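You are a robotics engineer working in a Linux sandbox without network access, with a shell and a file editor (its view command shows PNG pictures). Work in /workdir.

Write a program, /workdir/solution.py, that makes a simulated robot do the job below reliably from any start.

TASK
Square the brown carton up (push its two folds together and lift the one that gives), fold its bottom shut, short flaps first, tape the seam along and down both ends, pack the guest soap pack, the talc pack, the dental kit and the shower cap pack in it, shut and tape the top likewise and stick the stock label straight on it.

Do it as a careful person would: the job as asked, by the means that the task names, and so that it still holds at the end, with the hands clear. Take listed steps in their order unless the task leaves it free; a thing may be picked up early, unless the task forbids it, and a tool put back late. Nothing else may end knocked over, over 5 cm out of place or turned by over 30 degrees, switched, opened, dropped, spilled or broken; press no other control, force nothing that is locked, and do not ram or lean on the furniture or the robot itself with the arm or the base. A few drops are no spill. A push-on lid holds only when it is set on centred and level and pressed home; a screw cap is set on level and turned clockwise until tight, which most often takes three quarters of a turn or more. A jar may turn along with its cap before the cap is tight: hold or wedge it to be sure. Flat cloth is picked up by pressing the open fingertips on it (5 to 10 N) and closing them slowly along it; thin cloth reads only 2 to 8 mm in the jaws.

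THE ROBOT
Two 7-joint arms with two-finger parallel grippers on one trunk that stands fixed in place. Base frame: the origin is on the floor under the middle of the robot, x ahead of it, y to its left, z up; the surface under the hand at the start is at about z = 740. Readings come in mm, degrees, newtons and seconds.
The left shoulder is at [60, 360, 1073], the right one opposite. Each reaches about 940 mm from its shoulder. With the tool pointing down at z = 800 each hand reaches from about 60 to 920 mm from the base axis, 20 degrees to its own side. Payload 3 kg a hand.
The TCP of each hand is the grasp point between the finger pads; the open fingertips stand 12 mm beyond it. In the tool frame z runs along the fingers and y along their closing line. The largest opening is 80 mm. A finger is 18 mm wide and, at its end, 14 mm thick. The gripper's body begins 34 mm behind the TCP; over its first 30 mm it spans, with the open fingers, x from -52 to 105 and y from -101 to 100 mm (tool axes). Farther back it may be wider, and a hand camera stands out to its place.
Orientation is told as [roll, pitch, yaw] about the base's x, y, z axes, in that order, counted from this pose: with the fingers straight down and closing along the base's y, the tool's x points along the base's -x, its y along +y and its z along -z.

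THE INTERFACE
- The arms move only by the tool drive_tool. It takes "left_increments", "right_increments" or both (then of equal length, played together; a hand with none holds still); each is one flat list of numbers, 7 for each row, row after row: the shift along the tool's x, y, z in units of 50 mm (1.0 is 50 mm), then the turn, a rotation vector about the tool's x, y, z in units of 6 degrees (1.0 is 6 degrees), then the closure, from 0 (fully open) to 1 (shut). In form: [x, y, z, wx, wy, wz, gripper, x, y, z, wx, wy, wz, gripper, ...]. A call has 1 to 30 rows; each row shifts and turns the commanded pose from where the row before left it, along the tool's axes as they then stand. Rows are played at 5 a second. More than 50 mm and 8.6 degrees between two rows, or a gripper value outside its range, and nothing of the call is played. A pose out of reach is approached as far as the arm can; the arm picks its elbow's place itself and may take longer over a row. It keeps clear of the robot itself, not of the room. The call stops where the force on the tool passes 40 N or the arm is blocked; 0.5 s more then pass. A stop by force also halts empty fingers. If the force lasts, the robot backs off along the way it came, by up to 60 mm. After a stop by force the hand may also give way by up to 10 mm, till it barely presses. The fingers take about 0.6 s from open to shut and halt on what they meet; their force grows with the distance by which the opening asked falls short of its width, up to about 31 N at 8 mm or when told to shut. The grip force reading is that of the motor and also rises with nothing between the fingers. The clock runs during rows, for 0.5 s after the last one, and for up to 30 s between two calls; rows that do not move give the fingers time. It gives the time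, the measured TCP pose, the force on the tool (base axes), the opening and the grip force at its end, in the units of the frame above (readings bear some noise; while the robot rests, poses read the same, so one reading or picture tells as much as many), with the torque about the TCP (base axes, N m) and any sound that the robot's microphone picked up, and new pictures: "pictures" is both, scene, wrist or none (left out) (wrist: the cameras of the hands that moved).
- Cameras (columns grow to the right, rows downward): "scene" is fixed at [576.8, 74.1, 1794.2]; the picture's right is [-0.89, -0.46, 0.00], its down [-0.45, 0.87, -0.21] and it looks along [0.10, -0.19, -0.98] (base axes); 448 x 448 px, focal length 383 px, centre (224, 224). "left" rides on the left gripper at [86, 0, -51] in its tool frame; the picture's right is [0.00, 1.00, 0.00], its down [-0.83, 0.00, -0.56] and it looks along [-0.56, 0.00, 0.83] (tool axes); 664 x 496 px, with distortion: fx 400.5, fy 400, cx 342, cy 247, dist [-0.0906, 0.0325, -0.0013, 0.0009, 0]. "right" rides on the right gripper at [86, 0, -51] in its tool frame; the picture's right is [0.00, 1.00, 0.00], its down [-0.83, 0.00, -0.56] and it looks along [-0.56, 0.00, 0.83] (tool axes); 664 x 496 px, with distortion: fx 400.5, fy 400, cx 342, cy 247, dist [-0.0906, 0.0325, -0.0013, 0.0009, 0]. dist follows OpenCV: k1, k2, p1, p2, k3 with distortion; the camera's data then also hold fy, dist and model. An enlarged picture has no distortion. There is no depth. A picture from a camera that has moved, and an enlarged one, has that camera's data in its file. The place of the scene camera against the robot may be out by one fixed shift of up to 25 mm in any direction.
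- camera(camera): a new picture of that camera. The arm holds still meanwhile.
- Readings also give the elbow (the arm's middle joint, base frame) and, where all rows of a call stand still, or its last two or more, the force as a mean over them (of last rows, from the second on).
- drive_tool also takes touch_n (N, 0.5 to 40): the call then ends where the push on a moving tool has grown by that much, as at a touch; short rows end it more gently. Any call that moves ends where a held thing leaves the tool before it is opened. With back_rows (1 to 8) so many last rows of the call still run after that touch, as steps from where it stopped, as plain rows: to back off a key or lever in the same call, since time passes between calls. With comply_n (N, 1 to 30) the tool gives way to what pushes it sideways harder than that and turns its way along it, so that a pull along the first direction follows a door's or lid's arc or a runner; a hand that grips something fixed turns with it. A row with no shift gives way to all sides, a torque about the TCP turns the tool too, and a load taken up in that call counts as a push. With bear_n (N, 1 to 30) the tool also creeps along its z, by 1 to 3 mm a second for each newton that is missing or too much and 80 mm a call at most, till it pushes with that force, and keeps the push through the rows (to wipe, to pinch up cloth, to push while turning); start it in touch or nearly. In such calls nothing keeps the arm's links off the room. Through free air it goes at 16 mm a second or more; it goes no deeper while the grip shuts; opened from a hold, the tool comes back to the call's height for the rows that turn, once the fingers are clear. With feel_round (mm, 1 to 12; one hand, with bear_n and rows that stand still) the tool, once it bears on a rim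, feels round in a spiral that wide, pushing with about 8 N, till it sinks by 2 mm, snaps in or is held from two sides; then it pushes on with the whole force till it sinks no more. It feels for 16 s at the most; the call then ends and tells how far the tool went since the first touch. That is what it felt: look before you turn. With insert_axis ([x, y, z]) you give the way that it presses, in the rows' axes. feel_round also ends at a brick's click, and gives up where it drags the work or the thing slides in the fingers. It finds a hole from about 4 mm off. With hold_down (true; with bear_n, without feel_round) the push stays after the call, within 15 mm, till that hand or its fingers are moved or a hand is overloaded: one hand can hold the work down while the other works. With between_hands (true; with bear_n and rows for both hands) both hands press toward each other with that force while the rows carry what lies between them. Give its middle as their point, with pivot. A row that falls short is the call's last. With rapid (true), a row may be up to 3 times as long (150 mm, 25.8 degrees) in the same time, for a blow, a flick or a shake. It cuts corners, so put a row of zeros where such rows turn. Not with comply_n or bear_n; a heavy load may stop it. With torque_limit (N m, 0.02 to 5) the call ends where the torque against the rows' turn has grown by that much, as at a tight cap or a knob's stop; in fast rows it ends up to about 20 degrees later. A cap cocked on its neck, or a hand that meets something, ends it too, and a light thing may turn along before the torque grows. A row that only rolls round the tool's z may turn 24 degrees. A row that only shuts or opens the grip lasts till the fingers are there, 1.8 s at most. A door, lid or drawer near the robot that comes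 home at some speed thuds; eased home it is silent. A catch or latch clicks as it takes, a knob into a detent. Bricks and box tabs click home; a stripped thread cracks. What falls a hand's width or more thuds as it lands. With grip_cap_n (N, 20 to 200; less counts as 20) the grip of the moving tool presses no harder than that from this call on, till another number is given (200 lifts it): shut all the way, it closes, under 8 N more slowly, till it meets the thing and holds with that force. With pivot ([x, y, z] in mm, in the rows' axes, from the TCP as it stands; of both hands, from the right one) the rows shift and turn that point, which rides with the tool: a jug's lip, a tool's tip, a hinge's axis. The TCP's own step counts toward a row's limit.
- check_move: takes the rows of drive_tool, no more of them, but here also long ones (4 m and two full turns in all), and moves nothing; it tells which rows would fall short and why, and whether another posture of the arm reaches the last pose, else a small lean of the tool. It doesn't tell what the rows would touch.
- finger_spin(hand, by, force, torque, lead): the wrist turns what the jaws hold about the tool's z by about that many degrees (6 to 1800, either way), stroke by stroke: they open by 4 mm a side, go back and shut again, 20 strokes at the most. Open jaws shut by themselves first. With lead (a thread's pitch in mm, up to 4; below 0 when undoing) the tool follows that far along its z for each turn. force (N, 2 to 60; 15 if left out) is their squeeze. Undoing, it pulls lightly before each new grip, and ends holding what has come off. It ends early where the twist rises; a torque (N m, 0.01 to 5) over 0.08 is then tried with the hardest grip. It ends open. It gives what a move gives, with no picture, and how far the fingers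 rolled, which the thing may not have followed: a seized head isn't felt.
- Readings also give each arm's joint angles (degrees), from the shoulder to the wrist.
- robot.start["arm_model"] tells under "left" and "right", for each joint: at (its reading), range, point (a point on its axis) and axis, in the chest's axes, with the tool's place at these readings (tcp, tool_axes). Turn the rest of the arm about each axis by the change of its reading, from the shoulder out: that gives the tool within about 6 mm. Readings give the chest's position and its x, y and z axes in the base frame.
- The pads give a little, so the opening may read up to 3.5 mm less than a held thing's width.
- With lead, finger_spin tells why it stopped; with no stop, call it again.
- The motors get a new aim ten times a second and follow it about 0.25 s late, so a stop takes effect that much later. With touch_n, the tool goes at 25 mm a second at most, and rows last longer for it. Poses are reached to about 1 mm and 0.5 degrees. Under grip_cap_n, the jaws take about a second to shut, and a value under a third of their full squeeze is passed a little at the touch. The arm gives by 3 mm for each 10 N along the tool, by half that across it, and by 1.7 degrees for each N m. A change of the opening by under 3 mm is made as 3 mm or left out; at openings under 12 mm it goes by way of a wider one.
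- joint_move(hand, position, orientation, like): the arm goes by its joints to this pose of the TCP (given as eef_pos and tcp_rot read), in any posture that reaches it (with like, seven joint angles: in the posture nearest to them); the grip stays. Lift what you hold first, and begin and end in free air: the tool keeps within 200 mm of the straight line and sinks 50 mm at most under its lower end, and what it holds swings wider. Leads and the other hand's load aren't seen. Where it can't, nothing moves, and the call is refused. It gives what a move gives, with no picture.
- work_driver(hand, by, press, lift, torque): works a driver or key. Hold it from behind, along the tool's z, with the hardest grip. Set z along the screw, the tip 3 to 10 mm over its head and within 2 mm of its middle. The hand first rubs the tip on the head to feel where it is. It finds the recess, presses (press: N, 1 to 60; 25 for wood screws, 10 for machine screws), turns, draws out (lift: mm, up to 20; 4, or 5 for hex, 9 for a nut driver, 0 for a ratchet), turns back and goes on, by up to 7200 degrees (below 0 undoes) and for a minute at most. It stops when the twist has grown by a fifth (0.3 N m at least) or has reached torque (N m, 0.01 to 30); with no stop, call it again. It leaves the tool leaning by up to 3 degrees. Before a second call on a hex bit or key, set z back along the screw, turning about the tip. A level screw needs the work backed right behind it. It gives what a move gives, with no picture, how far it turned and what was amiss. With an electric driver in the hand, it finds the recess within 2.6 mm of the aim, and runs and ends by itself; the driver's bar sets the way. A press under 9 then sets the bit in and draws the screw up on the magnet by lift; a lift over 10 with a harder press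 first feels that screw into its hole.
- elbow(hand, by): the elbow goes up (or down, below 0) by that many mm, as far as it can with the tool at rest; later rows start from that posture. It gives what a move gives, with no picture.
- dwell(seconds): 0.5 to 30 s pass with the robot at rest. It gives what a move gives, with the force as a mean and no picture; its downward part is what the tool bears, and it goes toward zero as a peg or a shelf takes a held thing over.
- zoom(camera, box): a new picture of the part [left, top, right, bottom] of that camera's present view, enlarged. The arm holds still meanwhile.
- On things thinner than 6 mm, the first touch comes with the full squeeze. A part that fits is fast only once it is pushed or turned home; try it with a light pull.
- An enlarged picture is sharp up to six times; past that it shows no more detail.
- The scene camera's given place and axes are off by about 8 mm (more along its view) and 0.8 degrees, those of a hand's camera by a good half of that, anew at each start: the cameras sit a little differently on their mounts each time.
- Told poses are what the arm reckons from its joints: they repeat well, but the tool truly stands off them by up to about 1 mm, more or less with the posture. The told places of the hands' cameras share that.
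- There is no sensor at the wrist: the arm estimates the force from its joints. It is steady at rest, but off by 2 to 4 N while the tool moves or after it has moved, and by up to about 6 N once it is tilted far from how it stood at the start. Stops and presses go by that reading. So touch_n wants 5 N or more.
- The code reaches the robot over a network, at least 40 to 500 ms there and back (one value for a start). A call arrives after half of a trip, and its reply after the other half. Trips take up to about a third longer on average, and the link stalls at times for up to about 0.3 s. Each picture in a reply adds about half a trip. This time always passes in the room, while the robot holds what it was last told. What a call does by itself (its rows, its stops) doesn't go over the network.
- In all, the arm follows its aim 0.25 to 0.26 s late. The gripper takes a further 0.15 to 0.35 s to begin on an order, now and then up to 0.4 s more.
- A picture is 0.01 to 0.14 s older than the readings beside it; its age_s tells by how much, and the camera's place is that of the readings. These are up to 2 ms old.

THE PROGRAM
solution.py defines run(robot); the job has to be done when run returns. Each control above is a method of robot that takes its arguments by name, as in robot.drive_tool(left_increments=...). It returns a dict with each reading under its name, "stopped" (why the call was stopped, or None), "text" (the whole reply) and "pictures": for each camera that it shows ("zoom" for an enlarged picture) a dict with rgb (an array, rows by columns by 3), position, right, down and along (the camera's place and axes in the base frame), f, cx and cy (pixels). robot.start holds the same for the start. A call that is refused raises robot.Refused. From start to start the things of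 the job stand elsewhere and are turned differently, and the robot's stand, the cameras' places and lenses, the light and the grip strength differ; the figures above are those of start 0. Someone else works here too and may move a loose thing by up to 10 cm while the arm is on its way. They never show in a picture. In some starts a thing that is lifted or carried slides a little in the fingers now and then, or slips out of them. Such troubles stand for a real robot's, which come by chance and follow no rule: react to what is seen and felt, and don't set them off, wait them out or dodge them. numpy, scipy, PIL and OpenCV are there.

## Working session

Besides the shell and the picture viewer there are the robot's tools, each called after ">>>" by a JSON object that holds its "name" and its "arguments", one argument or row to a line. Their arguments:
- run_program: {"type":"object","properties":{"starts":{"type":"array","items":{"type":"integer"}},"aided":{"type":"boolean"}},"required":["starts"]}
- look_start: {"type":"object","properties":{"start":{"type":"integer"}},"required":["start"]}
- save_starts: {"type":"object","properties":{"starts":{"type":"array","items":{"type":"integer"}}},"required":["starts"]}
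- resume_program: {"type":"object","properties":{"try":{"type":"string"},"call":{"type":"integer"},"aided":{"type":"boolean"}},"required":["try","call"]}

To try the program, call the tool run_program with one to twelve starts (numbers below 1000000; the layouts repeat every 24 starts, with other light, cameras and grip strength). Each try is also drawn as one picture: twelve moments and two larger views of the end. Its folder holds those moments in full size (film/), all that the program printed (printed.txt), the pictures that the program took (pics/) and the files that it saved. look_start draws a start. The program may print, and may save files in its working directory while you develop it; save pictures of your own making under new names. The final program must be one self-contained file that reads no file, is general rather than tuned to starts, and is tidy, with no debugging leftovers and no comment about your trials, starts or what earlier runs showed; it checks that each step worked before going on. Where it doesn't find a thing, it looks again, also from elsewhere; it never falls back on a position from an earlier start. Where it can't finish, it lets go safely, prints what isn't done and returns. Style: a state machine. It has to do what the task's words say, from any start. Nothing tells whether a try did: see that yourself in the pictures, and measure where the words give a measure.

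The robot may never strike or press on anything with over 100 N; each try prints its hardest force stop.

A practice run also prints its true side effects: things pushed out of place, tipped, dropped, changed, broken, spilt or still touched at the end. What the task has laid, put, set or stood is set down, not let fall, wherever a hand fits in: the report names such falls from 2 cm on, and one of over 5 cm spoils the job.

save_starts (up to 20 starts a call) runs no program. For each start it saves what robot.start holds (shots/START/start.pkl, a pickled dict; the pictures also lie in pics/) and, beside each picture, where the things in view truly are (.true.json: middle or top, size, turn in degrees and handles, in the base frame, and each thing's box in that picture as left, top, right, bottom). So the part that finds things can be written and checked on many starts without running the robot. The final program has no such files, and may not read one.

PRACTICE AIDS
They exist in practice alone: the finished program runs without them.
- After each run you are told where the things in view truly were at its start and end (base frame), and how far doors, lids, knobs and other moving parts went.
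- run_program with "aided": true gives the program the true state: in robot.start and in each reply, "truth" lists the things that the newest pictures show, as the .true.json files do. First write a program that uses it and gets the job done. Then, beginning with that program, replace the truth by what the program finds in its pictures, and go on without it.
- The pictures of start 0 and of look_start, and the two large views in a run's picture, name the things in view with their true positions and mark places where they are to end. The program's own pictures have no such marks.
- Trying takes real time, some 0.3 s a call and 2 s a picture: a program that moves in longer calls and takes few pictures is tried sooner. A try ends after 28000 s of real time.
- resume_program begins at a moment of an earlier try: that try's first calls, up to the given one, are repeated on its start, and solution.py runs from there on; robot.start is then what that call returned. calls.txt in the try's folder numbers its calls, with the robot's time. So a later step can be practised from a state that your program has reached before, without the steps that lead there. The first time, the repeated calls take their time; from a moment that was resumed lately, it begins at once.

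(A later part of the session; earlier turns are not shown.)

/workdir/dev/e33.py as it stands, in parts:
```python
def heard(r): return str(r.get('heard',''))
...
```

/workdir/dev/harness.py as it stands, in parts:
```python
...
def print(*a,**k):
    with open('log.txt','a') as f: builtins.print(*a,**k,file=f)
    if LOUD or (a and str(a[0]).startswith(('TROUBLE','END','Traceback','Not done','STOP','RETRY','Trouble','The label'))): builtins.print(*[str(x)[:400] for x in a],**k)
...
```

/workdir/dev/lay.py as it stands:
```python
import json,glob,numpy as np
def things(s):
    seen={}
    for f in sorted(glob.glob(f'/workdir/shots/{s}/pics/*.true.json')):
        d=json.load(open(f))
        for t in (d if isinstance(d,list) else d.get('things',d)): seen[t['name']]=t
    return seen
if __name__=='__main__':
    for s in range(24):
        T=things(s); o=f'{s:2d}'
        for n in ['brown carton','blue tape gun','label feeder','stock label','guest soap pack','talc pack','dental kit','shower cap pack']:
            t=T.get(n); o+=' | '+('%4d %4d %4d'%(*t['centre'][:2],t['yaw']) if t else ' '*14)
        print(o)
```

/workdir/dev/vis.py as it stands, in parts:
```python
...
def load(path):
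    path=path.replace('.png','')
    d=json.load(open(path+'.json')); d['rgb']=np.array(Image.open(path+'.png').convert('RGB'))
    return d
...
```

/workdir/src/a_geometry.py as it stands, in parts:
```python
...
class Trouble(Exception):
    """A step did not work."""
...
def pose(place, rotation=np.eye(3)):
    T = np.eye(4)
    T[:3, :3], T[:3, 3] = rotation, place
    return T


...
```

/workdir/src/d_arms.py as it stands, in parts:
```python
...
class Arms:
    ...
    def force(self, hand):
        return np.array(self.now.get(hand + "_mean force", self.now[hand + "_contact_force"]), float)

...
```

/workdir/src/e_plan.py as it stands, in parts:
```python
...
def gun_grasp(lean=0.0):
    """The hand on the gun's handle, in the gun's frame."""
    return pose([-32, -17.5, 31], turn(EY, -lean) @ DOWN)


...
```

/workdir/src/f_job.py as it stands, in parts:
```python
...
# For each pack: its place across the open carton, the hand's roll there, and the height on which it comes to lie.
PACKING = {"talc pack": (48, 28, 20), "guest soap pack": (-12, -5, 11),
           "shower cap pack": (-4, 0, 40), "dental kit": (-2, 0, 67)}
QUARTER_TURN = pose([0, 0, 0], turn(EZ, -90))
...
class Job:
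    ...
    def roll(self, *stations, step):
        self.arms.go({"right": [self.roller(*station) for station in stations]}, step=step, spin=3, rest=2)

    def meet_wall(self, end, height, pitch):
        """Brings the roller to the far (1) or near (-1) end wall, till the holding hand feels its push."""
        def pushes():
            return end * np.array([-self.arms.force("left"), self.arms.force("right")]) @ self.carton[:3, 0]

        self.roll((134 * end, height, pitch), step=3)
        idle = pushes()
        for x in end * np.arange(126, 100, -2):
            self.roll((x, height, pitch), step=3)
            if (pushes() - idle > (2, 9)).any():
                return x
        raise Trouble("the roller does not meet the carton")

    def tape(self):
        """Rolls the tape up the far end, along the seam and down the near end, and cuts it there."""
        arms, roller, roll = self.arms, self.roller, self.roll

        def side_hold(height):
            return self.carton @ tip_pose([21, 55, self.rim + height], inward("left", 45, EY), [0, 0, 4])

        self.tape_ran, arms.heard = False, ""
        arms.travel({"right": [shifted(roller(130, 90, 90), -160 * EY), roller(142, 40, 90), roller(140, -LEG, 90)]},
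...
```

```bash
cd /workdir; cat dev/harness.py dev/mk.py; cat dev/dry.py; cat dev/x_gun.py; ls runs* tries* 2>/dev/null | tail -30; ls
```

```text
# ======== dev harness
import pickle, base64, time, traceback
np.set_printoptions(precision=1, suppress=True, linewidth=220)
import builtins
def print(*a,**k):
    with open('log.txt','a') as f: builtins.print(*a,**k,file=f)
    if LOUD or (a and str(a[0]).startswith(('TROUBLE','END','Traceback','Not done','STOP','RETRY','Trouble','The label'))): builtins.print(*[str(x)[:400] for x in a],**k)
LOG=[]
class Counting:
    def __init__(self, robot, n):
        self._r=robot; self.n=n; self.start=robot.start; self.Refused=robot.Refused; self.truth={}; self.note(robot.start)
    def note(self,r):
        for t in r.get('truth',[]) or []: self.truth[t['name']]=t
        if r.get('truth'): self.last=r['truth']
    def __getattr__(self,k):
        f=getattr(self._r,k)
        def g(**kw):
            self.n+=1; r=f(**kw); self.note(r); LOG.append((self.n,CUR[0],k,kw,{a:b for a,b in r.items() if a not in ('pictures','truth')})); return r
        return g
V=set(); CUR=['']
_go=Arms.go
def _vgo(self,goals,*a,**o):
    try: return _go(self,goals,*a,**o)
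    finally:
        extra=[l for l in self.now['text'].split('\n') if not l.startswith(('time_s','left_','right_','chest','left joints','right joints','stops so far','hardest press','heard'))]
        if CUR[0] in V or 'all' in V or (extra and 'touch_n' not in o):
            s=f'\n    #{self.robot.n}'
            for h in goals: s+=f" {h[0].upper()} p={self.at(h)[:3,3].round()} e={self.at(h)[:3,3]-self.aim[h][:3,3]} F={self.force(h)} o={self.opening(h)}"
            print(s,self.heard[:60],' / '.join(extra)[:260],end='')
SPLIT=set(); EVERY=[1]
def _sgo(self,goals,*a,**o):
    n=max(len(g) if isinstance(g,list) else 1 for g in goals.values())
    if CUR[0] not in SPLIT or n<3: return _vgo(self,goals,*a,**o)
    for k in range(0,n,EVERY[0]):
        part={h:(g[k:k+EVERY[0]] or g[-1:]) if isinstance(g,list) else g for h,g in goals.items()}
        r=_vgo(self,part,*a,**{**o,'rest':2,'pictures':'scene'}); print('        ',flaps(self.robot))
        if r: return r
    return False
Arms.go=_sgo
_fit=fit
FITS=[]
def fit(views,model,guesses,*a,**o):
    r=_fit(views,model,guesses,*a,**o); FITS.append(r)
    if 'fit' in V and CUR[0]!='survey' and r[0] is not None: print(f'    fit {model[0][0][0]} {r[0][:2,3]} {yaw_of(r[0]):.1f} s={r[1]:.2f} moved {gap(r[0],guesses[0])[0]:.1f}')
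    return r
def true_carton(robot):
    T={t['name']:t for t in getattr(robot,'last',[])}; c=T.get('brown carton')
    if not c: return None
    W=[T[k]['now'] for k in ('brown carton back wall',) if k in T] or [180-T[k]['now'] for k in ('brown carton left wall','brown carton right wall') if k in T] or [90]
    if c.get('tilt',0)<45: return on_table(*c['centre'][:2],c['yaw']+90)
    sg=1 if c['centre'][2]>830 else -1
    a=c['yaw']+sg*90+sg*(W[0]-90)*-1
    return on_table(c['centre'][0]+77*cos(a),c['centre'][1]+77*sin(a),c['yaw'])
def flaps(robot):
    T={t['name'].replace('brown carton ',''):t for t in getattr(robot,'last',[])}; s=''
    N={''.join(w[0] for w in n.split()):t['now'] for n,t in T.items() if 'now' in t}
    s='W=%g '%(N.get('lw') or N.get('rw') or 180-N.get('bw',180))
    for e in 'bt': s+=e.upper()+'['+' '.join('%.0f'%N[k+e+'f'] if k+e+'f' in N else '.' for k in 'lrfb')+'] '
    C=true_carton(robot)
    if C is not None:
        s+=f"t{T['brown carton'].get('tilt')}"
        for n in PACKS:
            if n in T and np.linalg.norm(np.array(T[n]['centre'][:2])-C[:2,3])<110:
                s+=f" {n[:3]}={apply(inverse(C),T[n]['centre']).round().astype(int).tolist()}t{T[n].get('tilt')}"
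    return s
CS=[0]
_fic=Job.fit_carton
def _vfic(self,views):
    k=len(FITS); r=_fic(self,views); CS[0]=r[-1]
    print('  fits',' '.join('%.2f'%f[1] for f in FITS[k:]),end='')
    return r
Job.fit_carton=_vfic
for _n in ('flap_edges','shows','between_hands','meet_wall'):
    def _w(self,*a,_f=getattr(Job,_n),_n=_n):
        r=_f(self,*a); print(f' {_n}={r:.3f}',end=''); return r
    setattr(Job,_n,_w)
_fp=find_pack
def find_pack(views,front,name,*known):
    r=_fp(views,front,name,*known)
    if CUR[0]!='survey' and r[0] is not None: print(f'  pack {name[:4]} {r[0][:2,3].round()} {yaw_of(r[0]):.0f} {r[1]} s={r[2]:.2f}',end='')
    return r
_fg=find_gun
def find_gun(views,front,*known):
    r=_fg(views,front,*known)
    if CUR[0]!='survey' and r[0] is not None: print(f'  gun {r[0][:2,3].round()} {yaw_of(r[0]):.0f} s={r[1]:.2f}',end='')
    return r
_cs=colour_share
def colour_share(views,points,*colours):
    r=_cs(views,points,*colours)
    if CUR[0]=='take_label' and 'white' in colours: print(f' bed={r:.2f}',end='')
    return r
_fc=Job.find_carton
def _vfc(self,*a,**o):
    try: return _fc(self,*a,**o)
    finally:
        C=true_carton(self.robot); e='' if C is None else f'e={self.carton[:2,3]-C[:2,3]} {wrap(yaw_of(self.carton)-yaw_of(C),90):.1f}'
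        print(f'  C {self.carton[:2,3].round()} {yaw_of(self.carton):.0f} s={CS[0]:.2f} a={self.wall_angle} {e} {flaps(self.robot)}')
Job.find_carton=_vfc
def cmp(job):
    T=job.robot.truth; tb=job.table; s=f'    front {tb.front} left {tb.left_end} Q {tb.squaring_place[:2,3]} W {tb.work_place[:2,3]} {yaw_of(tb.work_place):.0f};'
    for n,f,dy,per in [('brown carton',job.carton,90,180),('blue tape gun',tb.gun,0,360),('stock label',tb.feeder,90,180)]+[(n,p[0],0,180) for n,p in tb.packs.items()]:
        if n in T: s+=f" {n[:6]} {f[:2,3]-T[n]['centre'][:2]} {wrap(yaw_of(f)-T[n]['yaw']-dy,per):.1f}"
    print(s)
def state_of(job):
    d={k:v for k,v in job.__dict__.items() if k not in ('robot','arms','table')}
    return dict(job=d,table=job.table.__dict__ if job.table else None,arms={k:v for k,v in job.arms.__dict__.items() if k not in ('robot','now')},n=job.robot.n)
class Stop(BaseException): pass
STATES=[k for k in 'survey clear_space drag square set_walls stand_up fold_short turn_carton fold_long take_gun tape put_gun_back flip splay pack smooth_label take_label lay_label check_tape recover give_up size_up check_standing check_short_flaps check_place check_flip check_splay check_pack check_gun check_label'.split() if hasattr(Job,k)]
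def wrap_state(name):
    f=getattr(Job,name)
    def g(self):
        if COUNT[0]<=0 or name==STOP: print('STOP at',name,self.robot.n); pickle.dump((name,state_of(self)),open(f'state_{self.robot.n}.pkl','wb')); raise Stop
        COUNT[0]-=1; CUR[0]=name
        pickle.dump((name,state_of(self)),open(f'state_{self.robot.n}.pkl','wb'))
        print(f"[{name} {self.robot.n}]",end='')
        r=f(self)
        if name=='survey': cmp(self)
        return r
    setattr(Job,name,g)
for k in STATES: wrap_state(k)
def run(robot):
    if SAVED:
        name,st=pickle.loads(base64.b64decode(SAVED)); job=Job(Counting(robot,st['n'])); job.__dict__.update(st['job']); job.arms.__dict__.update(st['arms'])
        if st['table']: job.table=Table(0,0); job.table.__dict__.update(st['table'])
        name={'label':'take_label'}.get(name,name)
        for h in HANDS:
            if gap(job.arms.at(h),job.arms.aim[h])[0]>20: print('AIM RESET',h); job.arms.aim[h]=job.arms.at(h)
    else: name='survey'; job=Job(Counting(robot,0))
    try: job.run(name)
    except Stop: pass
    except Trouble as e: print('TROUBLE',e,[f'{f.name}:{f.lineno}' for f in traceback.extract_tb(e.__traceback__)][2:])
    except Exception: print(traceback.format_exc()[-900:])
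    pickle.dump(({a:b for a,b in robot.start.items() if a not in ('pictures','truth')},LOG),open('log.pkl','wb'))
    print('END',job.robot.n,job.arms.now['time_s'])
    if FINAL: job.robot.camera(camera='scene'); print(flaps(job.robot))
# usage: mk.py [from=RUN:CALL] [stop=state] [n=count] [v=a,b] [final=1] | mk.py final
import sys,glob,base64
src=''.join(open(f).read() for f in sorted(glob.glob('/workdir/src/*.py')))
if sys.argv[1:]!=['final']:
    o=dict(a.split('=') for a in sys.argv[1:]); saved=''
    if 'from' in o:
        r,c=o['from'].split(':'); saved=base64.b64encode(open(sorted(glob.glob(f'/workdir/runs/{r}*/state_{c}.pkl'))[0],'rb').read()).decode()
    src+=open('/workdir/dev/harness.py').read()+f"\nLOUD={int(o.get('loud',0))}\nSAVED={saved!r}\nSTOP={o.get('stop')!r}\nCOUNT=[{o.get('n',999)}]\nV.update({o.get('v','').split(',')!r})\nFINAL={int(o.get('final',1))}\nSPLIT.update({o.get('split','').split(',')!r})\nEVERY[0]={o.get('every',1)}\n"
    if 'extra' in o: src+=open('/workdir/dev/'+o['extra']).read()
compile(src,'s','exec'); open('/workdir/solution.py','w').write(src)
# kinematic dry run of the whole job on the true layouts
import sys,pickle,time,glob,os
from kin import ARM
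exec(''.join(open(f).read() for f in sorted(glob.glob('/workdir/src/*.py'))))
from lay import things
import warnings; warnings.simplefilter("ignore")
np.set_printoptions(precision=0,suppress=True,linewidth=220)
GUNS={21:(724,-722,-1),18:(824,-655,24),0:(741,-596,-2),1:(634,-586,10),2:(662,-717,29),3:(772,-629,24),5:(673,-612,-2),7:(744,-641,9),8:(736,-637,10),9:(733,-623,10),10:(811,-558,35),11:(684,-636,10),16:(545,-591,10)}
FRONT={0:517,1:420,2:418,3:517,4:367,5:468,6:467,7:518,8:517,9:517,10:517,11:468,12:517,13:420,14:468,15:468,16:320,17:517,18:567,19:418,20:468,21:517,22:468,23:517}
def fk(A,q):
    R=np.eye(3); t=np.zeros(3); P=np.empty((7,3)); X=np.empty((7,3))
    for i in range(7):
        P[i]=R@A.pt[i]+t; X[i]=R@A.ax[i]; a=math.radians(q[i]-A.at[i]); K=A.K[i]
        Q=np.eye(3)+math.sin(a)*K+(1-math.cos(a))*A.K2[i]; R=R@Q; t=P[i]-R@A.pt[i]
    return pose(t,R)@A.T0,P,X
for A in ARM.values():
    A.rng[3,0]=36
    A.K=[np.array([[0,-z,y],[z,0,-x],[-y,x,0]]) for x,y,z in A.ax]; A.K2=[k@k for k in A.K]
def jac(T,P,X): return np.r_[np.cross(X,T[:3,3]-P).T/300,X.T]
def ik(A,q,G,n=8):
    for it in range(n):
        T,P,X=fk(A,q); D=G[:3,:3]@T[:3,:3].T
        e=np.r_[(G[:3,3]-T[:3,3])/300,np.array([D[2,1]-D[1,2],D[0,2]-D[2,0],D[1,0]-D[0,1]])/2]
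        if e@e<1e-5: break
        J=jac(T,P,X); w=np.ones(7)
        for _ in range(3):
            dq=np.degrees(w*(J.T@np.linalg.solve((J*w)@J.T+2e-4*np.eye(6),e)))
            bad=((q+dq<A.rng[:,0])&(q<=A.rng[:,0]+1e-6)|(q+dq>A.rng[:,1])&(q>=A.rng[:,1]-1e-6))&(w>0)
            if not bad.any(): break
            w[bad]=0
        dq*=min(1,15/max(abs(dq).max(),1e-9)); q=np.clip(q+dq,A.rng[:,0],A.rng[:,1])
    T,P,X=fk(A,q)
    return q,T,P,X
def body(T,P):
    pts=[P[0],P[2],P[3],P[4],P[6]+60*-T[:3,2]]
    c=np.vstack([np.linspace(a,b,6) for a,b in zip(pts,pts[1:])]); r=np.r_[np.linspace(100,112,6),[112]*6,np.linspace(112,82,6),np.linspace(78,62,6)]
    hs=apply(T,[[0,y,-60] for y in (-75,-25,25,75)]+[[90,0,-55],[0,0,-120],[0,-40,-10],[0,40,-10]])
    return np.vstack([c,hs]),np.r_[r,[32]*5,55,15,15]
class Fake:
    Refused=RuntimeError
    def __init__(s,st):
        s.q={h:np.array(st[h+'_joint angles']) for h in HANDS}; s.G={h:fk(ARM[h],s.q[h])[0] for h in HANDS}; s.state=''; s.rec=[]; s.open={h:80 for h in HANDS}
        s.B={h:body(*fk(ARM[h],s.q[h])[:2]) for h in HANDS}; s.start={**st,**s.reply()}; s.n=0
    def reply(s):
        r={'stopped':None,'text':'','heard':'rip snap click'}
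        for h in HANDS:
            r[h+'_eef_pos']=s.G[h][:3,3]; r[h+'_tcp_rot']=Rotation.from_matrix(s.G[h][:3,:3]@DOWN).as_euler('xyz',degrees=True); r[h+'_contact_force']=np.zeros(3)
            r[h+'_opening']=s.open[h]; r[h+'_joint angles']=s.q[h]; r[h+'_elbow']=fk(ARM[h],s.q[h])[1][3]
        return r
    def step(s,h,G):
        A=ARM[h]; q0=s.q[h]; q,T,P,X=ik(A,q0,G); s.q[h]=q; s.G[h]=G; s.B[h]=body(T,P)
        (a,ra),(b,rb)=s.B['left'],s.B['right']; D=np.linalg.norm(a[:,None]-b,axis=2)-ra[:,None]-rb; D[24:,24:]=999; d=D.min()
        m=np.minimum(q-A.rng[:,0],A.rng[:,1]-q); g=gap(T,G)
        s.rec.append(dict(state=s.state,n=s.n,h=h,q=q,m=m,err=g[0]+3*g[1],d=d,sv=np.linalg.svd(jac(T,P,X))[1][-1],dq=abs(q-q0).max(),P=P,T=T))
    def drive_tool(s,**kw):
        s.n+=1; R={h:np.array(kw[h+'_increments']).reshape(-1,7) for h in HANDS if h+'_increments' in kw}
        for k in range(len(next(iter(R.values())))):
            for h,rows in R.items():
                row=rows[k]; s.open[h]=80*(1-row[6]) if row[6]<1 else s.held()
                if abs(row[:6]).max()>1e-9: s.step(h,s.G[h]@pose(row[:3]*50,Rotation.from_rotvec(row[3:6]*6,degrees=True).as_matrix()))
        return s.reply()
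    def joint_move(s,hand,position,orientation,like):
        s.jm=getattr(s,"jm","")+hand[0]
        G=pose(position,Rotation.from_euler('xyz',orientation,degrees=True).as_matrix()@DOWN); A=ARM[hand]; q=np.array(like,float); T=fk(A,q)[0]
        for k in range(1,9): q=ik(A,q,blend(T,G,k/8))[0]
        for k in range(30):
            T,P,X=fk(A,q); nv=np.linalg.svd(jac(T,P,X))[2][-1]; q=ik(A,q+np.clip(nv@(like-q),-5,5)*nv,G)[0]
        s.n+=1; s.q[hand]=q; s.step(hand,G); return s.reply()
    def elbow(s,hand,by):
        A=ARM[hand]; q=s.q[hand]; G=s.G[hand]; z=fk(A,q)[1][3,2]+by
        for k in range(60):
            T,P,X=fk(A,q); nv=np.linalg.svd(jac(T,P,X))[2][-1]
            c=[ik(A,q+d*nv,G)[0] for d in (-3,0,3)]; i=np.argmin([abs(fk(A,x)[1][3,2]-z) for x in c]); q=c[i]
            if i==1: break
        s.n+=1; s.q[hand]=q; s.step(hand,G); return s.reply()
    def dwell(s,seconds): return s.reply()
Arms.look=lambda self,*h: [None]*len(h)
def fit(views,model,guesses,*a,**o): return guesses[0],1.0
def find_pack(views,front,name,known): return known,PACKS[name][1],1.0
def find_gun(views,front,known): return known,1.0
find_feeder=find_gun
def colour_share(*a): return 0.0
Job.flap_edges=lambda *a: 1.0
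Job.shows=lambda self,v,c,xs,ys,h: 0.0 if (c=='orange' and h==179 and ys[0]==-14) else 1.0
Job.fit_carton=lambda self,v: (self.carton,0 if self.shape=='flat' else 90,1.0)
def _bh(self):
    st=self.robot.state; self.k=getattr(self,'k',0)+1
    if st=='square': return 30 if self.k==1 else 0
    self.j=getattr(self,'j',0)+1
    return 0 if self.j%2 else 10
Job.between_hands=_bh
def _mw(self,end,height,pitch):
    self.roll((134*end,height,pitch),step=3); self.roll((112*end,height,pitch),step=3); return 112*end
Job.meet_wall=_mw
def _press(self,hand,way,toward,force,stiffness,start,end,idle=None):
    self.go({hand:way(start)},step=5); d=end-7; self.go({hand:way(d)},step=5); return d
Arms.press=_press
_pg=Job.put_gun_back
def _vpg(self): self.tape_ran=True; return _pg(self)
Job.put_gun_back=_vpg
def layout(s):
    T=things(s); c=T['brown carton']; flat=on_table(*c['centre'][:2],c['yaw']+90)
    tb=Table(FRONT[s],T['stock label']['centre'][1]+400 if 0 else 445)
    g=T.get('blue tape gun'); tb.gun=on_table(*g['centre'][:2],g['yaw']) if g else on_table(*GUNS.get(s,(FRONT[s]+220,c['centre'][1]-400,10)))
    tb.feeder=on_table(*T['stock label']['centre'][:2],T['stock label']['yaw']+90)
    tb.packs={n:(on_table(*T[n]['centre'][:2],T[n]['yaw']),PACKS[n][1]) for n in PACKS}
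    tb.left_end=LEFT.get(s,445)
    return tb,flat
LEFT={}
def dry(s,W=None,first='clear_space',last='done'):
    st=pickle.load(open(f'/workdir/shots/{s}/start.pkl','rb')); F=Fake({k:v for k,v in st.items() if k!='pictures'}); job=Job(F)
    job.table,job.carton=layout(s); job.table.choose_places(job.carton)
    if W is not None: job.table.work_place=on_table(*W)
    name=['']
    def held(): return {'turn_carton':3,'check_gun':22,'take_gun':22,'tape':22,'put_gun_back':22}.get(F.state) or (job.table.packs[name[0]][1][1]-1.5 if name[0] in job.table.packs else 0)
    F.held=held; tp=job.take_pack
    def take(n,*a): name[0]=n; return tp(n,*a)
    job.take_pack=take; F.moves=''
    for k in ('park','slide'):
        def f(n,k=k,g=getattr(job,k)):
            r=g(n); F.moves+=f' {k[0]}:{n[:3]}' if r else ''; return r
        setattr(job,k,f)
    F.state='survey'
    for p in LOOKOUTS[:2]: job.arms.travel(p)
    state=first
    try:
        while state!=last: F.state=state; F.top=not job.bottom_up; k=len(F.rec); state=getattr(job,state)(); [r.update(top=F.top) for r in F.rec[k:]]
    except Trouble as e: print('TROUBLE',s,F.state,e)
    return job,F
def report(F,lim=8,sv=.07,dist=15):
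    out=[]; key=lambda r:(r['state']+('2' if r.get('top') else ''),r['h'])
    G={}
    for r in F.rec: G.setdefault(key(r),[]).append(r)
    for (st,h),rs in G.items():
        o=''; m=np.min([r['m'] for r in rs],axis=0); e=max(r['err'] for r in rs); d=min(r['d'] for r in rs); v=min(r['sv'] for r in rs)
        if e>3: o+=f' E{e:.0f}'
        for j in np.where(m<lim)[0]: o+=f" j{j+1}{'+' if min(rs,key=lambda r:r['m'][j])['q'][j]>ARM[h].rng[j].mean() else '-'}{m[j]:.0f}"
        if v<sv: o+=f' sv{100*v:.0f}'
        if d<dist: o+=f' d{d:.0f}'
        if o: out.append(f'{st[:7]}{st[-1] if st[-1]=="2" else ""}:{h[0].upper()}{o}')
    return ' | '.join(out)
def one(s):
    job,F=dry(s); t=job.table
    return f'{s} Q{t.squaring_place[:2,3]} W{t.work_place[:2,3]}{yaw_of(t.work_place):.0f} '+getattr(F,"jm","")+F.moves+" || "+report(F)
if __name__=='__main__':
    from multiprocessing import Pool
    with Pool(2) as p:
        for o in p.imap(one,list(map(int,sys.argv[1:])) or range(24)): print(o,flush=True)

def gun_in_hand(job,tag):
    r=job.robot.camera(camera='right'); g=[t for t in r.get('truth',[]) if t['name']=='blue tape gun']
    T=job.arms.at('right')@inverse(job.grip)
    print(f' {tag}', apply(inverse(T),g[0]['centre']).round(1) if g else None, 'o=%.1f'%job.arms.opening('right'), end='')
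def _clear(self):
    arms=self.arms; self.carton=self.table.work_place
    for k in range(4):
        try:
            print('\ncycle',k,end='')
            self.approach_gun(); self.gun_place=self.table.gun; grasp=self.table.gun@self.grip
            self.pick("right", grasp, 56, 23.5, "gun's handle"); gun_in_hand(self,'held'); print(' grip',arms.now['right_grip_force'],end='')
            arms.travel({"right": raised(grasp, 250)}, step=25); gun_in_hand(self,'up')
            if k==1: self.robot.dwell(seconds=10); gun_in_hand(self,'10s')
            arms.travel({"right": [shifted(self.roller(130, 90, 90), -160 * EY), self.roller(142, 40, 90), self.roller(140, -LEG, 90)]},step=30); gun_in_hand(self,'far')
            arms.travel({"right": [self.roller(140, 60, 90),self.roller(-50, 60, 33)]}); gun_in_hand(self,'near')
            arms.travel({"right": [shifted(self.roller(-100, 90, 70), -160 * EY),raised(grasp,250),raised(grasp,25)]}); gun_in_hand(self,'back')
            self.set_down('right',grasp,23.5)
        except Trouble as e:
            print(' XX',str(e)[:70],end=''); self.held.clear(); arms.aim['right']=arms.at('right'); self.rise('right')
            if 'found' in str(e): break
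    return 'done'
Job.clear_space=_clear
070_start13
070_start16
071_start22
072_start18
073_start18
074_start0
074_start10
074_start13
074_start16
074_start18
074_start2
074_start20
074_start21
074_start4
074_start8
075_start0
075_start1
075_start10
075_start13
075_start16
075_start18
075_start2
075_start20
075_start21
075_start4
076_start1
076_start13
076_start18
076_start20
077_start20
dev
pics
runs
shots
solution.py
src
start0
```

```bash
cd /workdir; for r in runs/076_* runs/077_*; do echo == $r; cut -c1-330 $r/log.txt | head -20; done; cat dev/rd.py dev/p.sh dev/last.py
```

```text
== runs/076_start1
[survey 0]    front 421.0 left 459.0 Q [ 541. -190.] W [ 571. -150.] 10; brown  [2.5 5.3] 0.8 blue t [5.1 5.7] -0.6 stock  [3.  4.7] 0.4 talc p [1.2 3.9] -0.0 guest  [-4.   7.1] 0.1 shower [0.9 3.6] 0.5 dental [1.8 5.6] -0.9

cycle 0 held [-4.  -0.7 29.5] o=22.0 grip 22.5 up [-3.5 -1.1 29.7] o=22.0 far [-3.4 -0.6 29.1] o=22.0 near [-3.7 -0.3 29.4] o=22.0 back [-3.9 -0.3 29. ] o=22.0
cycle 1 XX the fingers met something beside the gun's handle
cycle 2 held [-4.5 -0.4 28. ] o=22.0 grip 22.2 up [-4.9 -1.1 25.8] o=22.0 far [-4.1 -1.1 26.7] o=22.0 near [-4.3  0.1 26.2] o=22.0 back [-4.3 -0.5 26.6] o=22.0
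cycle 3 held [-4.2 -0.2 29.4] o=22.0 grip 21.3 up [-4.4 -0.4 28.7] o=22.0 far [-3.4 -0.2 28.5] o=22.0 near [-3.7 -0.6 28.6] o=22.0 back [-3.2 -0.7 29.3] o=22.0END 65 126.6
== runs/076_start13
[survey 0]    front 421.0 left 450.0 Q [ 531. -210.] W [ 581. -200.] 5; brown  [3.2 1.8] 0.4 blue t [6.1 1.4] -0.4 stock  [2.8 3.1] 0.5 talc p [1.2 2.1] -0.2 guest  [0.5 0.9] 1.3 shower [1.5 2.3] 0.3 dental [1.1 3.2] 0.2

cycle 0 held [-3.9  0.1 28.7] o=22.0 grip 23.3 up [-3.3 -0.  28.3] o=22.0 far [-3.9 -0.2 28.7] o=22.0 near [-4.2 -0.6 28.6] o=22.0 back [-3.1  1.  27.8] o=22.0
cycle 1 held [-3.9 -0.2 29.5] o=22.0 grip 22.8 up [-3.3  0.6 29.7] o=22.0 10s [-3.3  0.6 29.7] o=22.0 far [-3.3 -0.2 29.2] o=22.0 near [-3.4 -0.7 29.3] o=22.0 back [-3.5  0.3 29.3] o=22.0
cycle 2 held [-3.4  0.7 28.2] o=22.0 grip 23.1 up [-3.5  0.7 27.7] o=22.0 far [-3.3 -0.3 28.2] o=22.0 near [-3.9 -0.3 27.7] o=22.0 back [-4.5  0.6 24.6] o=22.0
cycle 3 held [-3.2  0.3 28.5] o=22.0 grip 22.8 up [-2.5  0.4 29.3] o=22.0 far [-2.8 -0.9 28.4] o=22.0 near [-2.7 -0.3 28.7] o=22.0 back [-2.3  0.7 28. ] o=22.0END 80 157.2
== runs/076_start18
[survey 0]    front 568.0 left 402.0 Q [ 688. -130.] W [ 678. -160.] -5; brown  [0.3 3. ] -0.1 blue t [0.4 4.5] -0.2 stock  [3.4 3.4] 0.4 talc p [2.4 3.8] 0.6 guest  [2.5 3.9] 0.5 shower [1.5 2.1] 0.3 dental [0.9 4. ] -0.3

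cycle 0 XX the fingers met something beside the gun's handle
cycle 1 XX the fingers met something beside the gun's handle
cycle 2 held [-3.1 -1.3 28.3] o=21.8 grip 43.3 up [-3.5 -1.5 28. ] o=21.8 far [-1.7  0.8 29.5] o=21.8 near [-2.1 -0.1 28.9] o=21.8 back [-3.7 -0.8 27.6] o=21.8
cycle 3 held [-3.1 -1.6 28.6] o=21.8 grip 44.2 up [-2.5 -1.1 28.8] o=21.8 far [-2.3  1.1 30. ] o=21.8 near [-1.8 -1.  30.3] o=21.8 back [-3.5 -1.1 29.4] o=21.8END 52 107.5
== runs/076_start20
[survey 0]    front 418.0 left 492.0 Q [ 528. -150.] W [ 608. -210.] 0; brown  [-4.3 -4.3] -0.4 blue t [-0.9 -2.2] -1.8 stock  [-0.7 -1.3] 0.8 talc p [-1.6 -1.9] -0.4 guest  [-2.  -1.7] 0.0 shower [-1.5 -0.8] 0.4 dental [-1.3 -0.7] -0.9

cycle 0 held [-0.4 -0.1 28.6] o=21.8 grip 23.0 up [-0.6  0.1 28. ] o=21.8 far [-2.1  0.  27. ] o=21.8 near [-1.8  0.  27.4] o=21.8 back [-0.7  0.3 28. ] o=21.8
cycle 1 held [ 0.3  0.1 29. ] o=21.8 grip 23.5 up [ 0.  -0.2 28.2] o=21.8 10s [ 0.  -0.2 29.2] o=21.8 far [-1.6 -0.2 26.7] o=21.8 near [-0.2 -0.  27.3] o=21.8
    #39 R p=[ 619. -562. 1018.] e=[0. 0. 0.] F=[ 1.  -0.2 -0.2] o=0.0 thud stopped in row 21 (right hand): the held thing left the tool; the commanded pose is now the measured one XX stopped in row 21 (right hand): the held thing left the tool; the comm
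cycle 2 held [-0.1 -0.1 29.4] o=21.8 grip 23.2 up [ 0.1  0.7 28.3] o=21.8 far [-0.5 -0.2 27.5] o=21.8 near [-0.4  0.4 28.1] o=21.8 back [ 0.2 -0.3 28.2] o=21.8
cycle 3 held [ 0.3  0.7 29.4] o=21.8 grip 22.9 up [ 0.3  0.5 28.7] o=21.8 far [-1.1 -0.4 27.5] o=21.8 near [-0.3 -0.2 29. ] o=21.8 back [ 0.  -0.2 29.1] o=21.8END 78 156.4
== runs/077_start20
# usage: rd.py RUN a b [hands] : readings of calls a..b
import pickle,sys,glob,numpy as np
np.set_printoptions(precision=1,suppress=True,linewidth=200)
run=sorted(glob.glob(f'/workdir/runs/{sys.argv[1]}'))[-1]
st,log=pickle.load(open(run+'/log.pkl','rb'))
a,b=int(sys.argv[2]),int(sys.argv[3]); hands=sys.argv[4] if len(sys.argv)>4 else 'lr'
for n,s,k,kw,r in log:
    if a<=n<=b and "time_s" in r:
        t=f"{n} {s[:6]} {k[:5]} t={r['time_s']:.0f}"
        for h in ('left','right'):
            if h[0] in hands:
                F=np.array(r.get(h+'_mean force',r[h+'_contact_force']),float)
                t+=f" {h[0].upper()}{np.round(r[h+'_eef_pos'],1)} F{F} o{r[h+'_opening']:.1f}"
                if 'j' in hands: t+=f" j{np.round(r[h+'_joint angles']).astype(int)} e{np.round(r[h+'_elbow']).astype(int)}"
                if 't' in hands: t+=f" T{np.round(r[h+'_torque'],2).tolist()}"
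        extra=[l for l in r['text'].split('\n') if not l.startswith(('time_s','left_','right_','chest','left joints','right joints','stops so far','hardest press','heard'))]
        print(t,r.get('heard',''),' / '.join(extra)[:110] if k!='camera' else '')
#!/bin/bash
# print the log of the newest run (or of run $1)
cd /workdir/runs; for d in $(ls -d ${1:-$(ls -d [0-9]* | tail -1)}*); do echo "== $d"; cut -c1-${2:-200} $d/log.txt; done
# usage: last.py run n cols [crop l t r b scale for scene]
from vis import *
import glob,sys
run=sorted(glob.glob(f'/workdir/runs/{sys.argv[1]}*'))[0]; n=int(sys.argv[2]); cols=int(sys.argv[3])
fs=sorted(glob.glob(run+'/pics/*.png'),key=lambda f:(int(f.split('/')[-1].split('_')[0]),f))[-n:]
ims=[]
for f in fs:
    c=load(f); im=c['rgb']
    if 'scene' in f:
        if len(sys.argv)>4:
            l,t,r,b=map(int,sys.argv[4:8]); im=im[t:b,l:r]
        s=496/im.shape[0]; im=cv2.resize(im,None,fx=s,fy=s,interpolation=cv2.INTER_CUBIC)
    else:
        g=im.astype(float); g=g/np.percentile(g.reshape(-1,3),97,axis=0)*230; im=g.clip(0,255).astype(np.uint8)
    im=np.ascontiguousarray(im); cv2.putText(im,f.split('/')[-1][:-4],(3,12),0,.45,(255,255,0)); ims.append(im)
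save(tile(ims,cols),'/workdir/dev/m1.png')cut: runs/077_start20/log.txt: No such file or directory
```

```bash
cd /workdir/dev; cat > drops.py <<'E'
import pickle,sys,glob,numpy as np
np.set_printoptions(precision=1,suppress=True,linewidth=200)
for f in sorted(sum((glob.glob(f'/workdir/runs/{p}*/log.pkl') for p in sys.argv[1:]),[])):
    st,L=pickle.load(open(f,'rb'))
    for i,(n,state,k,kw,r) in enumerate(L):
        if r.get('stopped') and 'left the tool' in r['stopped']:
            p=L[i-1][4]; h='right' if 'right_increments' in kw else 'left'
            print(f.split('/')[-2],n,state,'t',p['time_s'],r['time_s'],'from',p[h+'_eef_pos'],p[h+'_tcp_rot'],'to',r[h+'_eef_pos'],r[h+'_tcp_rot'],'o',p[h+'_opening'],r[h+'_opening'],'g',p[h+'_grip_force'],r.get('heard'),'|',r['stopped'][:150])
E
python3 drops.py 06 07
```

```text
074_start2 156 put_gun_back t 353.1 358.7 from [421.4, -454.4, 1184.8] [89.6, 70.1, 9.7] to [643.1, -746.4, 798.1] [-0.1, -0.1, 29.1] o 21.8 0.0 g 43.9 None | stopped in row 23 (right hand): the held thing left the tool; the commanded pose is now the measured one
075_start10 123 recover t 305.2 308.6 from [754.4, -478.6, 1187.3] [31.3, 4.2, -7.5] to [799.4, -592.4, 920.1] [0.1, 0.1, 35.5] o 22.0 0.0 g 19.8 None | stopped in row 11 (right hand): the held thing left the tool; the commanded pose is now the measured one
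075_start13 133 tape t 307.6 309.9 from [662.2, -606.6, 1020.0] [-0.1, 0.1, 20.9] to [687.0, -519.7, 1076.8] [29.0, 9.6, -12.3] o 22.0 0.0 g 22.9 thud | stopped in row 7 (right hand): the held thing left the tool; the commanded pose is now the measured one
075_start13 236 take_gun t 485.1 487.6 from [668.5, -604.7, 772.0] [-0.1, -0.3, 21.1] to [668.5, -604.4, 948.9] [-0.1, -0.3, 21.0] o 22.0 0.0 g 23.3 thud | stopped in row 8 (right hand): the held thing left the tool; the commanded pose is now the measured one
075_start13 248 tape t 504.7 509.5 from [698.9, -702.8, 1021.7] [0.1, 0.6, 52.2] to [719.4, -393.1, 1163.9] [57.2, 69.1, -26.8] o 22.0 0.0 g 23.2 thud | stopped in row 19 (right hand): the held thing left the tool; the commanded pose is now the measured one
075_start18 318 tape t 760.4 766.1 from [802.7, -678.9, 1020.2] [0.1, -12.0, 24.3] to [848.2, -214.2, 1074.9] [1.5, 78.0, -94.2] o 21.8 0.0 g 43.9 None | stopped in row 24 (right hand): the held thing left the tool; the commanded pose is now the measured one
075_start20 141 tape t 335.1 339.8 from [617.4, -560.7, 1021.8] [-0.1, 0.4, 7.4] to [771.7, -382.5, 1183.3] [70.2, 89.0, -22.0] o 21.8 0.0 g 23.0 thud | stopped in row 18 (right hand): the held thing left the tool; the commanded pose is now the measured oneTraceback (most recent call last):
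  File "/workdir/dev/drops.py", line 8, in <module>
    print(f.split('/')[-2],n,state,'t',p['time_s'],r['time_s'],'from',p[h+'_eef_pos'],p[h+'_tcp_rot'],'to',r[h+'_eef_pos'],r[h+'_tcp_rot'],'o',p[h+'_opening'],r[h+'_opening'],'g',p[h+'_grip_force'],r.get('heard'),'|',r['stopped'][:150])
                                       ~^^^^^^^^^^
KeyError: 'time_s'
```

```bash
cd /workdir/dev; cat mw.py; python3 mw.py 075_start16 075_start0 075_start4 2>&1 | cut -c1-260 | head -40; python3 - <<'E'
import pickle
st=pickle.load(open('/workdir/shots/0/start.pkl','rb'))
for h in ('left','right'):
    m=st['arm_model'][h]
    js=m['joints'] if 'joints' in m else m
    print(h,[j['range'] for j in js] if isinstance(js,list) else js.keys())
E
cat w.py; cat tgh.py
```

```text
from ds import *
for run in sys.argv[1:]:
    d=f'/workdir/runs/{run}'; st,log=pickle.load(open(d+'/log.pkl','rb'))
    for f in sorted(glob.glob(d+'/state_*.pkl'),key=lambda f:int(f.split('_')[-1][:-4])):
        name,S=pickle.load(open(f,'rb'))
        if name!='tape': continue
        job=job_of(S); n0=S['n']; seq={1:[],-1:[]}
        for n,s,k,kw,r in log:
            if n<=n0: continue
            if s!='tape': break
            T=pose(r['right_eef_pos'],Rotation.from_euler('xyz',r['right_tcp_rot'],degrees=True).as_matrix()@DOWN)
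            G=inverse(job.carton)@T@inverse(job.grip); p=apply(G,ROLLER); pitch=math.degrees(math.asin(-G[2,0]))
            F=[np.array(r.get(h+'_mean force',r[h+'_contact_force']))@job.carton[:3,0] for h in HANDS]
            if p[2]<job.rim-15 and 95<abs(p[0])<136.5 and (pitch>85 and p[2]<job.rim-40 or pitch<36 and p[2]>job.rim-25): e=int(np.sign(p[0])); seq[e].append((abs(p[0]),-e*F[0],e*F[1],r.get('heard','')))
        for e in (1,-1):
            q=seq[e]
            if e==-1 and len(q)>1 and q[1][0]>131: q=q[1:]
            if q: print(run[4:],'bt'[not job.bottom_up],e,' '.join(f"{x:.0f}:{l-q[0][1]:.1f}/{r-q[0][2]:.0f}{'r' if 'rip' in h else ''}{'S' if 'snap' in h else ''}" for x,l,r,h in q[1:]))
start16 b 1 126:-0.0/2 124:-0.1/1 124:0.0/3 124:0.4/4 123:1.0/5r 123:1.1/7 121:1.7/7 119:1.7/7 118:1.7/7 116:2.1/7
start16 b -1 126:0.1/2r 126:0.8/4r 125:1.7/5 124:3.1/7
start16 t 1 126:0.0/-1 125:0.1/1 125:0.1/2 124:0.2/4r 124:0.3/5 123:0.2/6 122:0.4/6 120:0.3/6 118:0.4/6 116:0.5/5 114:0.7/6 112:0.7/7 110:0.7/6
start16 t 1 126:-0.1/1 126:-0.1/2 126:0.0/4r 125:0.0/6 124:0.1/8 122:0.1/8 120:0.1/7 119:0.2/7 117:0.1/7 115:0.2/7 114:0.2/7 112:0.4/7 111:0.4/8
start16 t 1 127:0.0/0 126:0.0/1 125:0.1/3 125:0.2/4r 124:0.2/6 123:0.2/7 121:0.2/6 120:0.3/7 118:0.3/7 116:0.3/6 114:0.3/6 112:0.4/6 111:0.4/7
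start16 t 1 126:0.0/1 125:-0.1/1 125:0.1/3 125:0.0/4r 124:0.1/6 123:0.2/6 121:0.2/6 119:0.2/7 117:0.2/6 116:0.3/6 114:0.3/6 112:0.5/6 110:0.4/6
start16 t 1 126:-0.1/1 126:0.0/1 125:0.0/3 125:0.1/5 124:0.2/6r 123:0.3/7 122:0.4/7 120:0.3/7 119:0.3/7 116:0.5/6 114:0.5/7 113:0.5/8 110:0.7/7
start16 t 1 126:-0.0/-1 126:-0.0/1 125:0.1/3r 124:0.2/4 123:0.4/4 122:0.7/5 121:1.1/6 120:1.7/6 117:1.9/6 115:1.9/6 114:2.1/6
start16 t -1 128:0.0/-0 126:-0.2/1 126:1.4/4r 125:3.1/5
start0 b 1 129:0.2/4 128:0.7/5 127:1.3/6r 125:1.8/5 123:1.6/6 122:1.4/6 119:1.3/7 118:1.6/6 116:2.0/7 114:1.9/8 113:2.2/8
start0 b -1 127:-0.0/-1 125:0.0/-1 125:0.6/2r 124:1.7/3 123:2.5/4
start0 t 1 127:0.1/2 127:0.2/5 126:0.4/6r 125:0.4/6 122:0.7/6 122:0.8/5 119:0.8/6 117:0.9/6 115:1.0/7 113:1.6/7 113:2.3/7
start0 t -1 126:-0.0/0 125:0.1/1 125:0.3/4r 125:1.0/5r 124:2.7/7
start4 b 1 126:0.0/-1 124:0.0/0 123:0.6/3 123:1.2/4r 122:1.9/5 121:2.7/6
start4 b -1 128:0.1/1 128:0.5/1r 126:1.7/4 125:2.6/5r
start4 t 1 126:-0.0/-0 125:0.0/1 125:-0.0/3 125:0.1/5r 124:0.6/6 123:1.8/8 122:2.3/8
start4 t -1 128:0.1/1 128:0.9/4r 127:2.6/6r
left dict_keys(['at', 'range', 'point', 'axis', 'slides', 'tcp', 'tool_axes'])
right dict_keys(['at', 'range', 'point', 'axis', 'slides', 'tcp', 'tool_axes'])
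from dry import *
for s in range(24):
    tb,flat=layout(s); tb.choose_places(flat); p=tb.work_place
    g=p@gun_pose(-135,179-21,33); he=apply(g,[-152,-17.5,29])-SHOULDER['right']
    print(s,tb.front,p[:2,3],round(yaw_of(p)),'handle',np.linalg.norm(he[:2]).round(),'wrist',np.linalg.norm(wrist(p@gun_pose(-135,179-LEG,33)@gun_grasp(),'right')).round(),'gun',tb.gun[:2,3],round(yaw_of(tb.gun)),'stretch',round(stretch(tb.gun@gun_grasp(),'right')),'feeder',tb.feeder[:2,3])
from ds import *
UP=pose([0,0,0],turn(EX,90))
def in_hand(view,frame):
    model=[(c,apply(inverse(UP),p)) for c,p in GUN]
    f,s=fit([view],model,[frame@UP],9,9); return f@inverse(UP),s
ims=[]
for run in ('076_start1','076_start13'):
    P=shots(run); st,log=pickle.load(open(f'/workdir/runs/{run}/log.pkl','rb')); R={n:r for n,_,k,kw,r in log}
    last=None
    for n,s,k,kw,r in log:
        if 'right_eef_pos' in r: last=r
        if k=='camera' and last and 15<last['right_opening']<30:
            S=P[n][3]; v=View(load(P[n][2]),S['arms']['mount']['right'],S['arms']['table_tone']['right'],22)
            T=pose(last['right_eef_pos'],Rotation.from_euler('xyz',last['right_tcp_rot'],degrees=True).as_matrix()@DOWN)@inverse(gun_grasp())
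            f,sc=in_hand(v,T); D=inverse(T)@f
            print(run,n,D[:3,3].round(1),Rotation.from_matrix(D[:3,:3]).as_rotvec(degrees=True).round(1),'roller',(apply(D,ROLLER)-ROLLER).round(1),round(sc,2))
            if run=='076_start1' and len(ims)<10:
                im=load(P[n][2])['rgb'].copy(); draw(im,v,GUN,f); ims.append(im)
save(tile([ims[i] for i in (5,6,7)],3),'m1.png')
```

```bash
cd /workdir; cp -r src dev/src_w10; python3 - <<'E'
import pickle
st=pickle.load(open('/workdir/shots/0/start.pkl','rb'))
print(st['arm_model']['right']['range'], st['arm_model']['left']['range'])
import re
p='src/f_job.py'; s=open(p).read()
old=s[s.index('    def meet_wall('):s.index('    def tape(self)')]
new='''    def meet_wall(self, end, height, pitch):
        """Brings the roller to the far (1) or near (-1) end wall, till the tape is heard or a hand feels the push."""
        def pushes():
            return end * np.array([-self.arms.force("left"), self.arms.force("right")]) @ self.carton[:3, 0]

        self.roll((134 * end, height, pitch), step=3)
        idle, earlier, signs = pushes(), len(self.arms.heard), 0
        for x in end * np.arange(126, 100, -2):
            self.roll((x, height, pitch), step=3)
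            holding, pushing = pushes() - idle
            signs += "rip" in self.arms.heard[earlier:] or pushing > 4.5
            if signs >= 3 or holding > 2:
                return x
        raise Trouble("the roller does not meet the carton")

'''
s=s.replace(old,new)
s=s.replace('''PACKING = {"talc pack": (48, 28, 20), "guest soap pack": (-12, -5, 11),
           "shower cap pack": (-4, 0, 40), "dental kit": (-2, 0, 67)}''','''PACKING = {"talc pack": (-48, -28, 20), "guest soap pack": (12, 5, 11),
           "shower cap pack": (4, 0, 40), "dental kit": (2, 0, 67)}''')
open(p,'w').write(s)
p='src/e_plan.py'; s=open(p).read()
s=s.replace('pose([-32, -17.5, 31]','pose([-37, -17.5, 31]')
open(p,'w').write(s)
E
cd dev; time python3 dry.py 2>&1 | cut -c1-330
```

```text
[[-164.0, 164.0], [-99.0, 99.0], [-164.0, 164.0], [6.0, 174.0], [-164.0, 164.0], [-33.0, 179.0], [-209.0, 119.0]] [[-164.0, 164.0], [-99.0, 99.0], [-164.0, 164.0], [6.0, 174.0], [-164.0, 164.0], [-33.0, 179.0], [-209.0, 119.0]]
0 Q[ 657. -170.] W[ 647. -150.]0 rll p:gue p:den || stand_u:L j7+8
1 Q[ 540. -170.] W[ 570. -150.]10 rrlrrrrl p:gue p:den || tape:R j4+7
2 Q[ 548. -270.] W[ 578. -270.]5 rll p:gue p:den || 
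3 Q[ 657. -170.] W[ 647. -150.]0 rll p:den || stand_u:L j7+8
4 Q[ 487. -170.] W[ 567. -240.]15 llrlrrrrr p:gue p:den || take_la2:L sv7
5 Q[ 588. -200.] W[ 618. -190.]0 rll p:gue || tape:R j4+7 | pack22:L sv5
6 Q[ 607. -100.] W[ 617. -150.]0 rll p:tal p:gue || tape:R j4+6
7 Q[ 638. -170.] W[ 638. -160.]0 rll p:gue p:den || 
8 Q[ 637. -170.] W[ 637. -160.]0 rl p:gue s:den p:den s:tal || 
9 Q[ 627. -200.] W[ 647. -150.]0 rll p:tal p:den || tape22:R sv2
10 Q[ 657. -170.] W[ 647. -160.]0 rrrll p:gue p:den || tape:R j4-0 sv6
11 Q[ 588. -200.] W[ 608. -190.]0 rll p:gue || tape:R j4+5
12 Q[ 627. -190.] W[ 627. -190.]0 lrll p:sho p:gue s:den || 
13 Q[ 530. -210.] W[ 580. -210.]5 rrrlrrrrl p:sho s:den p:den || tape:R j4+7
14 Q[ 588. -170.] W[ 608. -200.]0 rll p:den || tape:R j4+6
15 Q[ 608. -220.] W[ 618. -150.]0 rl p:gue p:sho p:den p:tal || tape:R j4+6 | pack22:L sv6
16 Q[ 450. -170.] W[ 550. -250.]0 lllrrrrlrrrrrrl p:gue p:den || tape:R j4+1 | pack22:L sv6 | tape22:R j4+3
17 Q[ 637. -170.] W[ 637. -160.]5 lrll p:gue p:den || 
18 Q[ 677. -140.] W[ 677. -160.]-5 lrrrll p:sho p:gue p:den || stand_u:L j7+5 | stand_u:R j7+7 | tape:R j4-0 sv6 | tape22:R j4-4 | take_la2:L j4-7
19 Q[ 548. -170.] W[ 558. -200.]10 rlrrrrrl s:gue p:gue || 
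20 Q[ 578. -180.] W[ 608. -200.]0 lrl p:tal p:gue s:den || tape:R j4+6
21 Q[ 647. -180.] W[ 637. -170.]0 rll p:tal p:den s:gue p:gue || 
22 Q[ 578. -100.] W[ 608. -100.]0 rrrrrrlrrl s:den p:den s:tal || tape:R j4+5
23 Q[ 627. -130.] W[ 647. -150.]0 rll s:den p:den || tape22:R sv2
real	1m14.401s
user	2m23.060s
sys	0m0.233s
```

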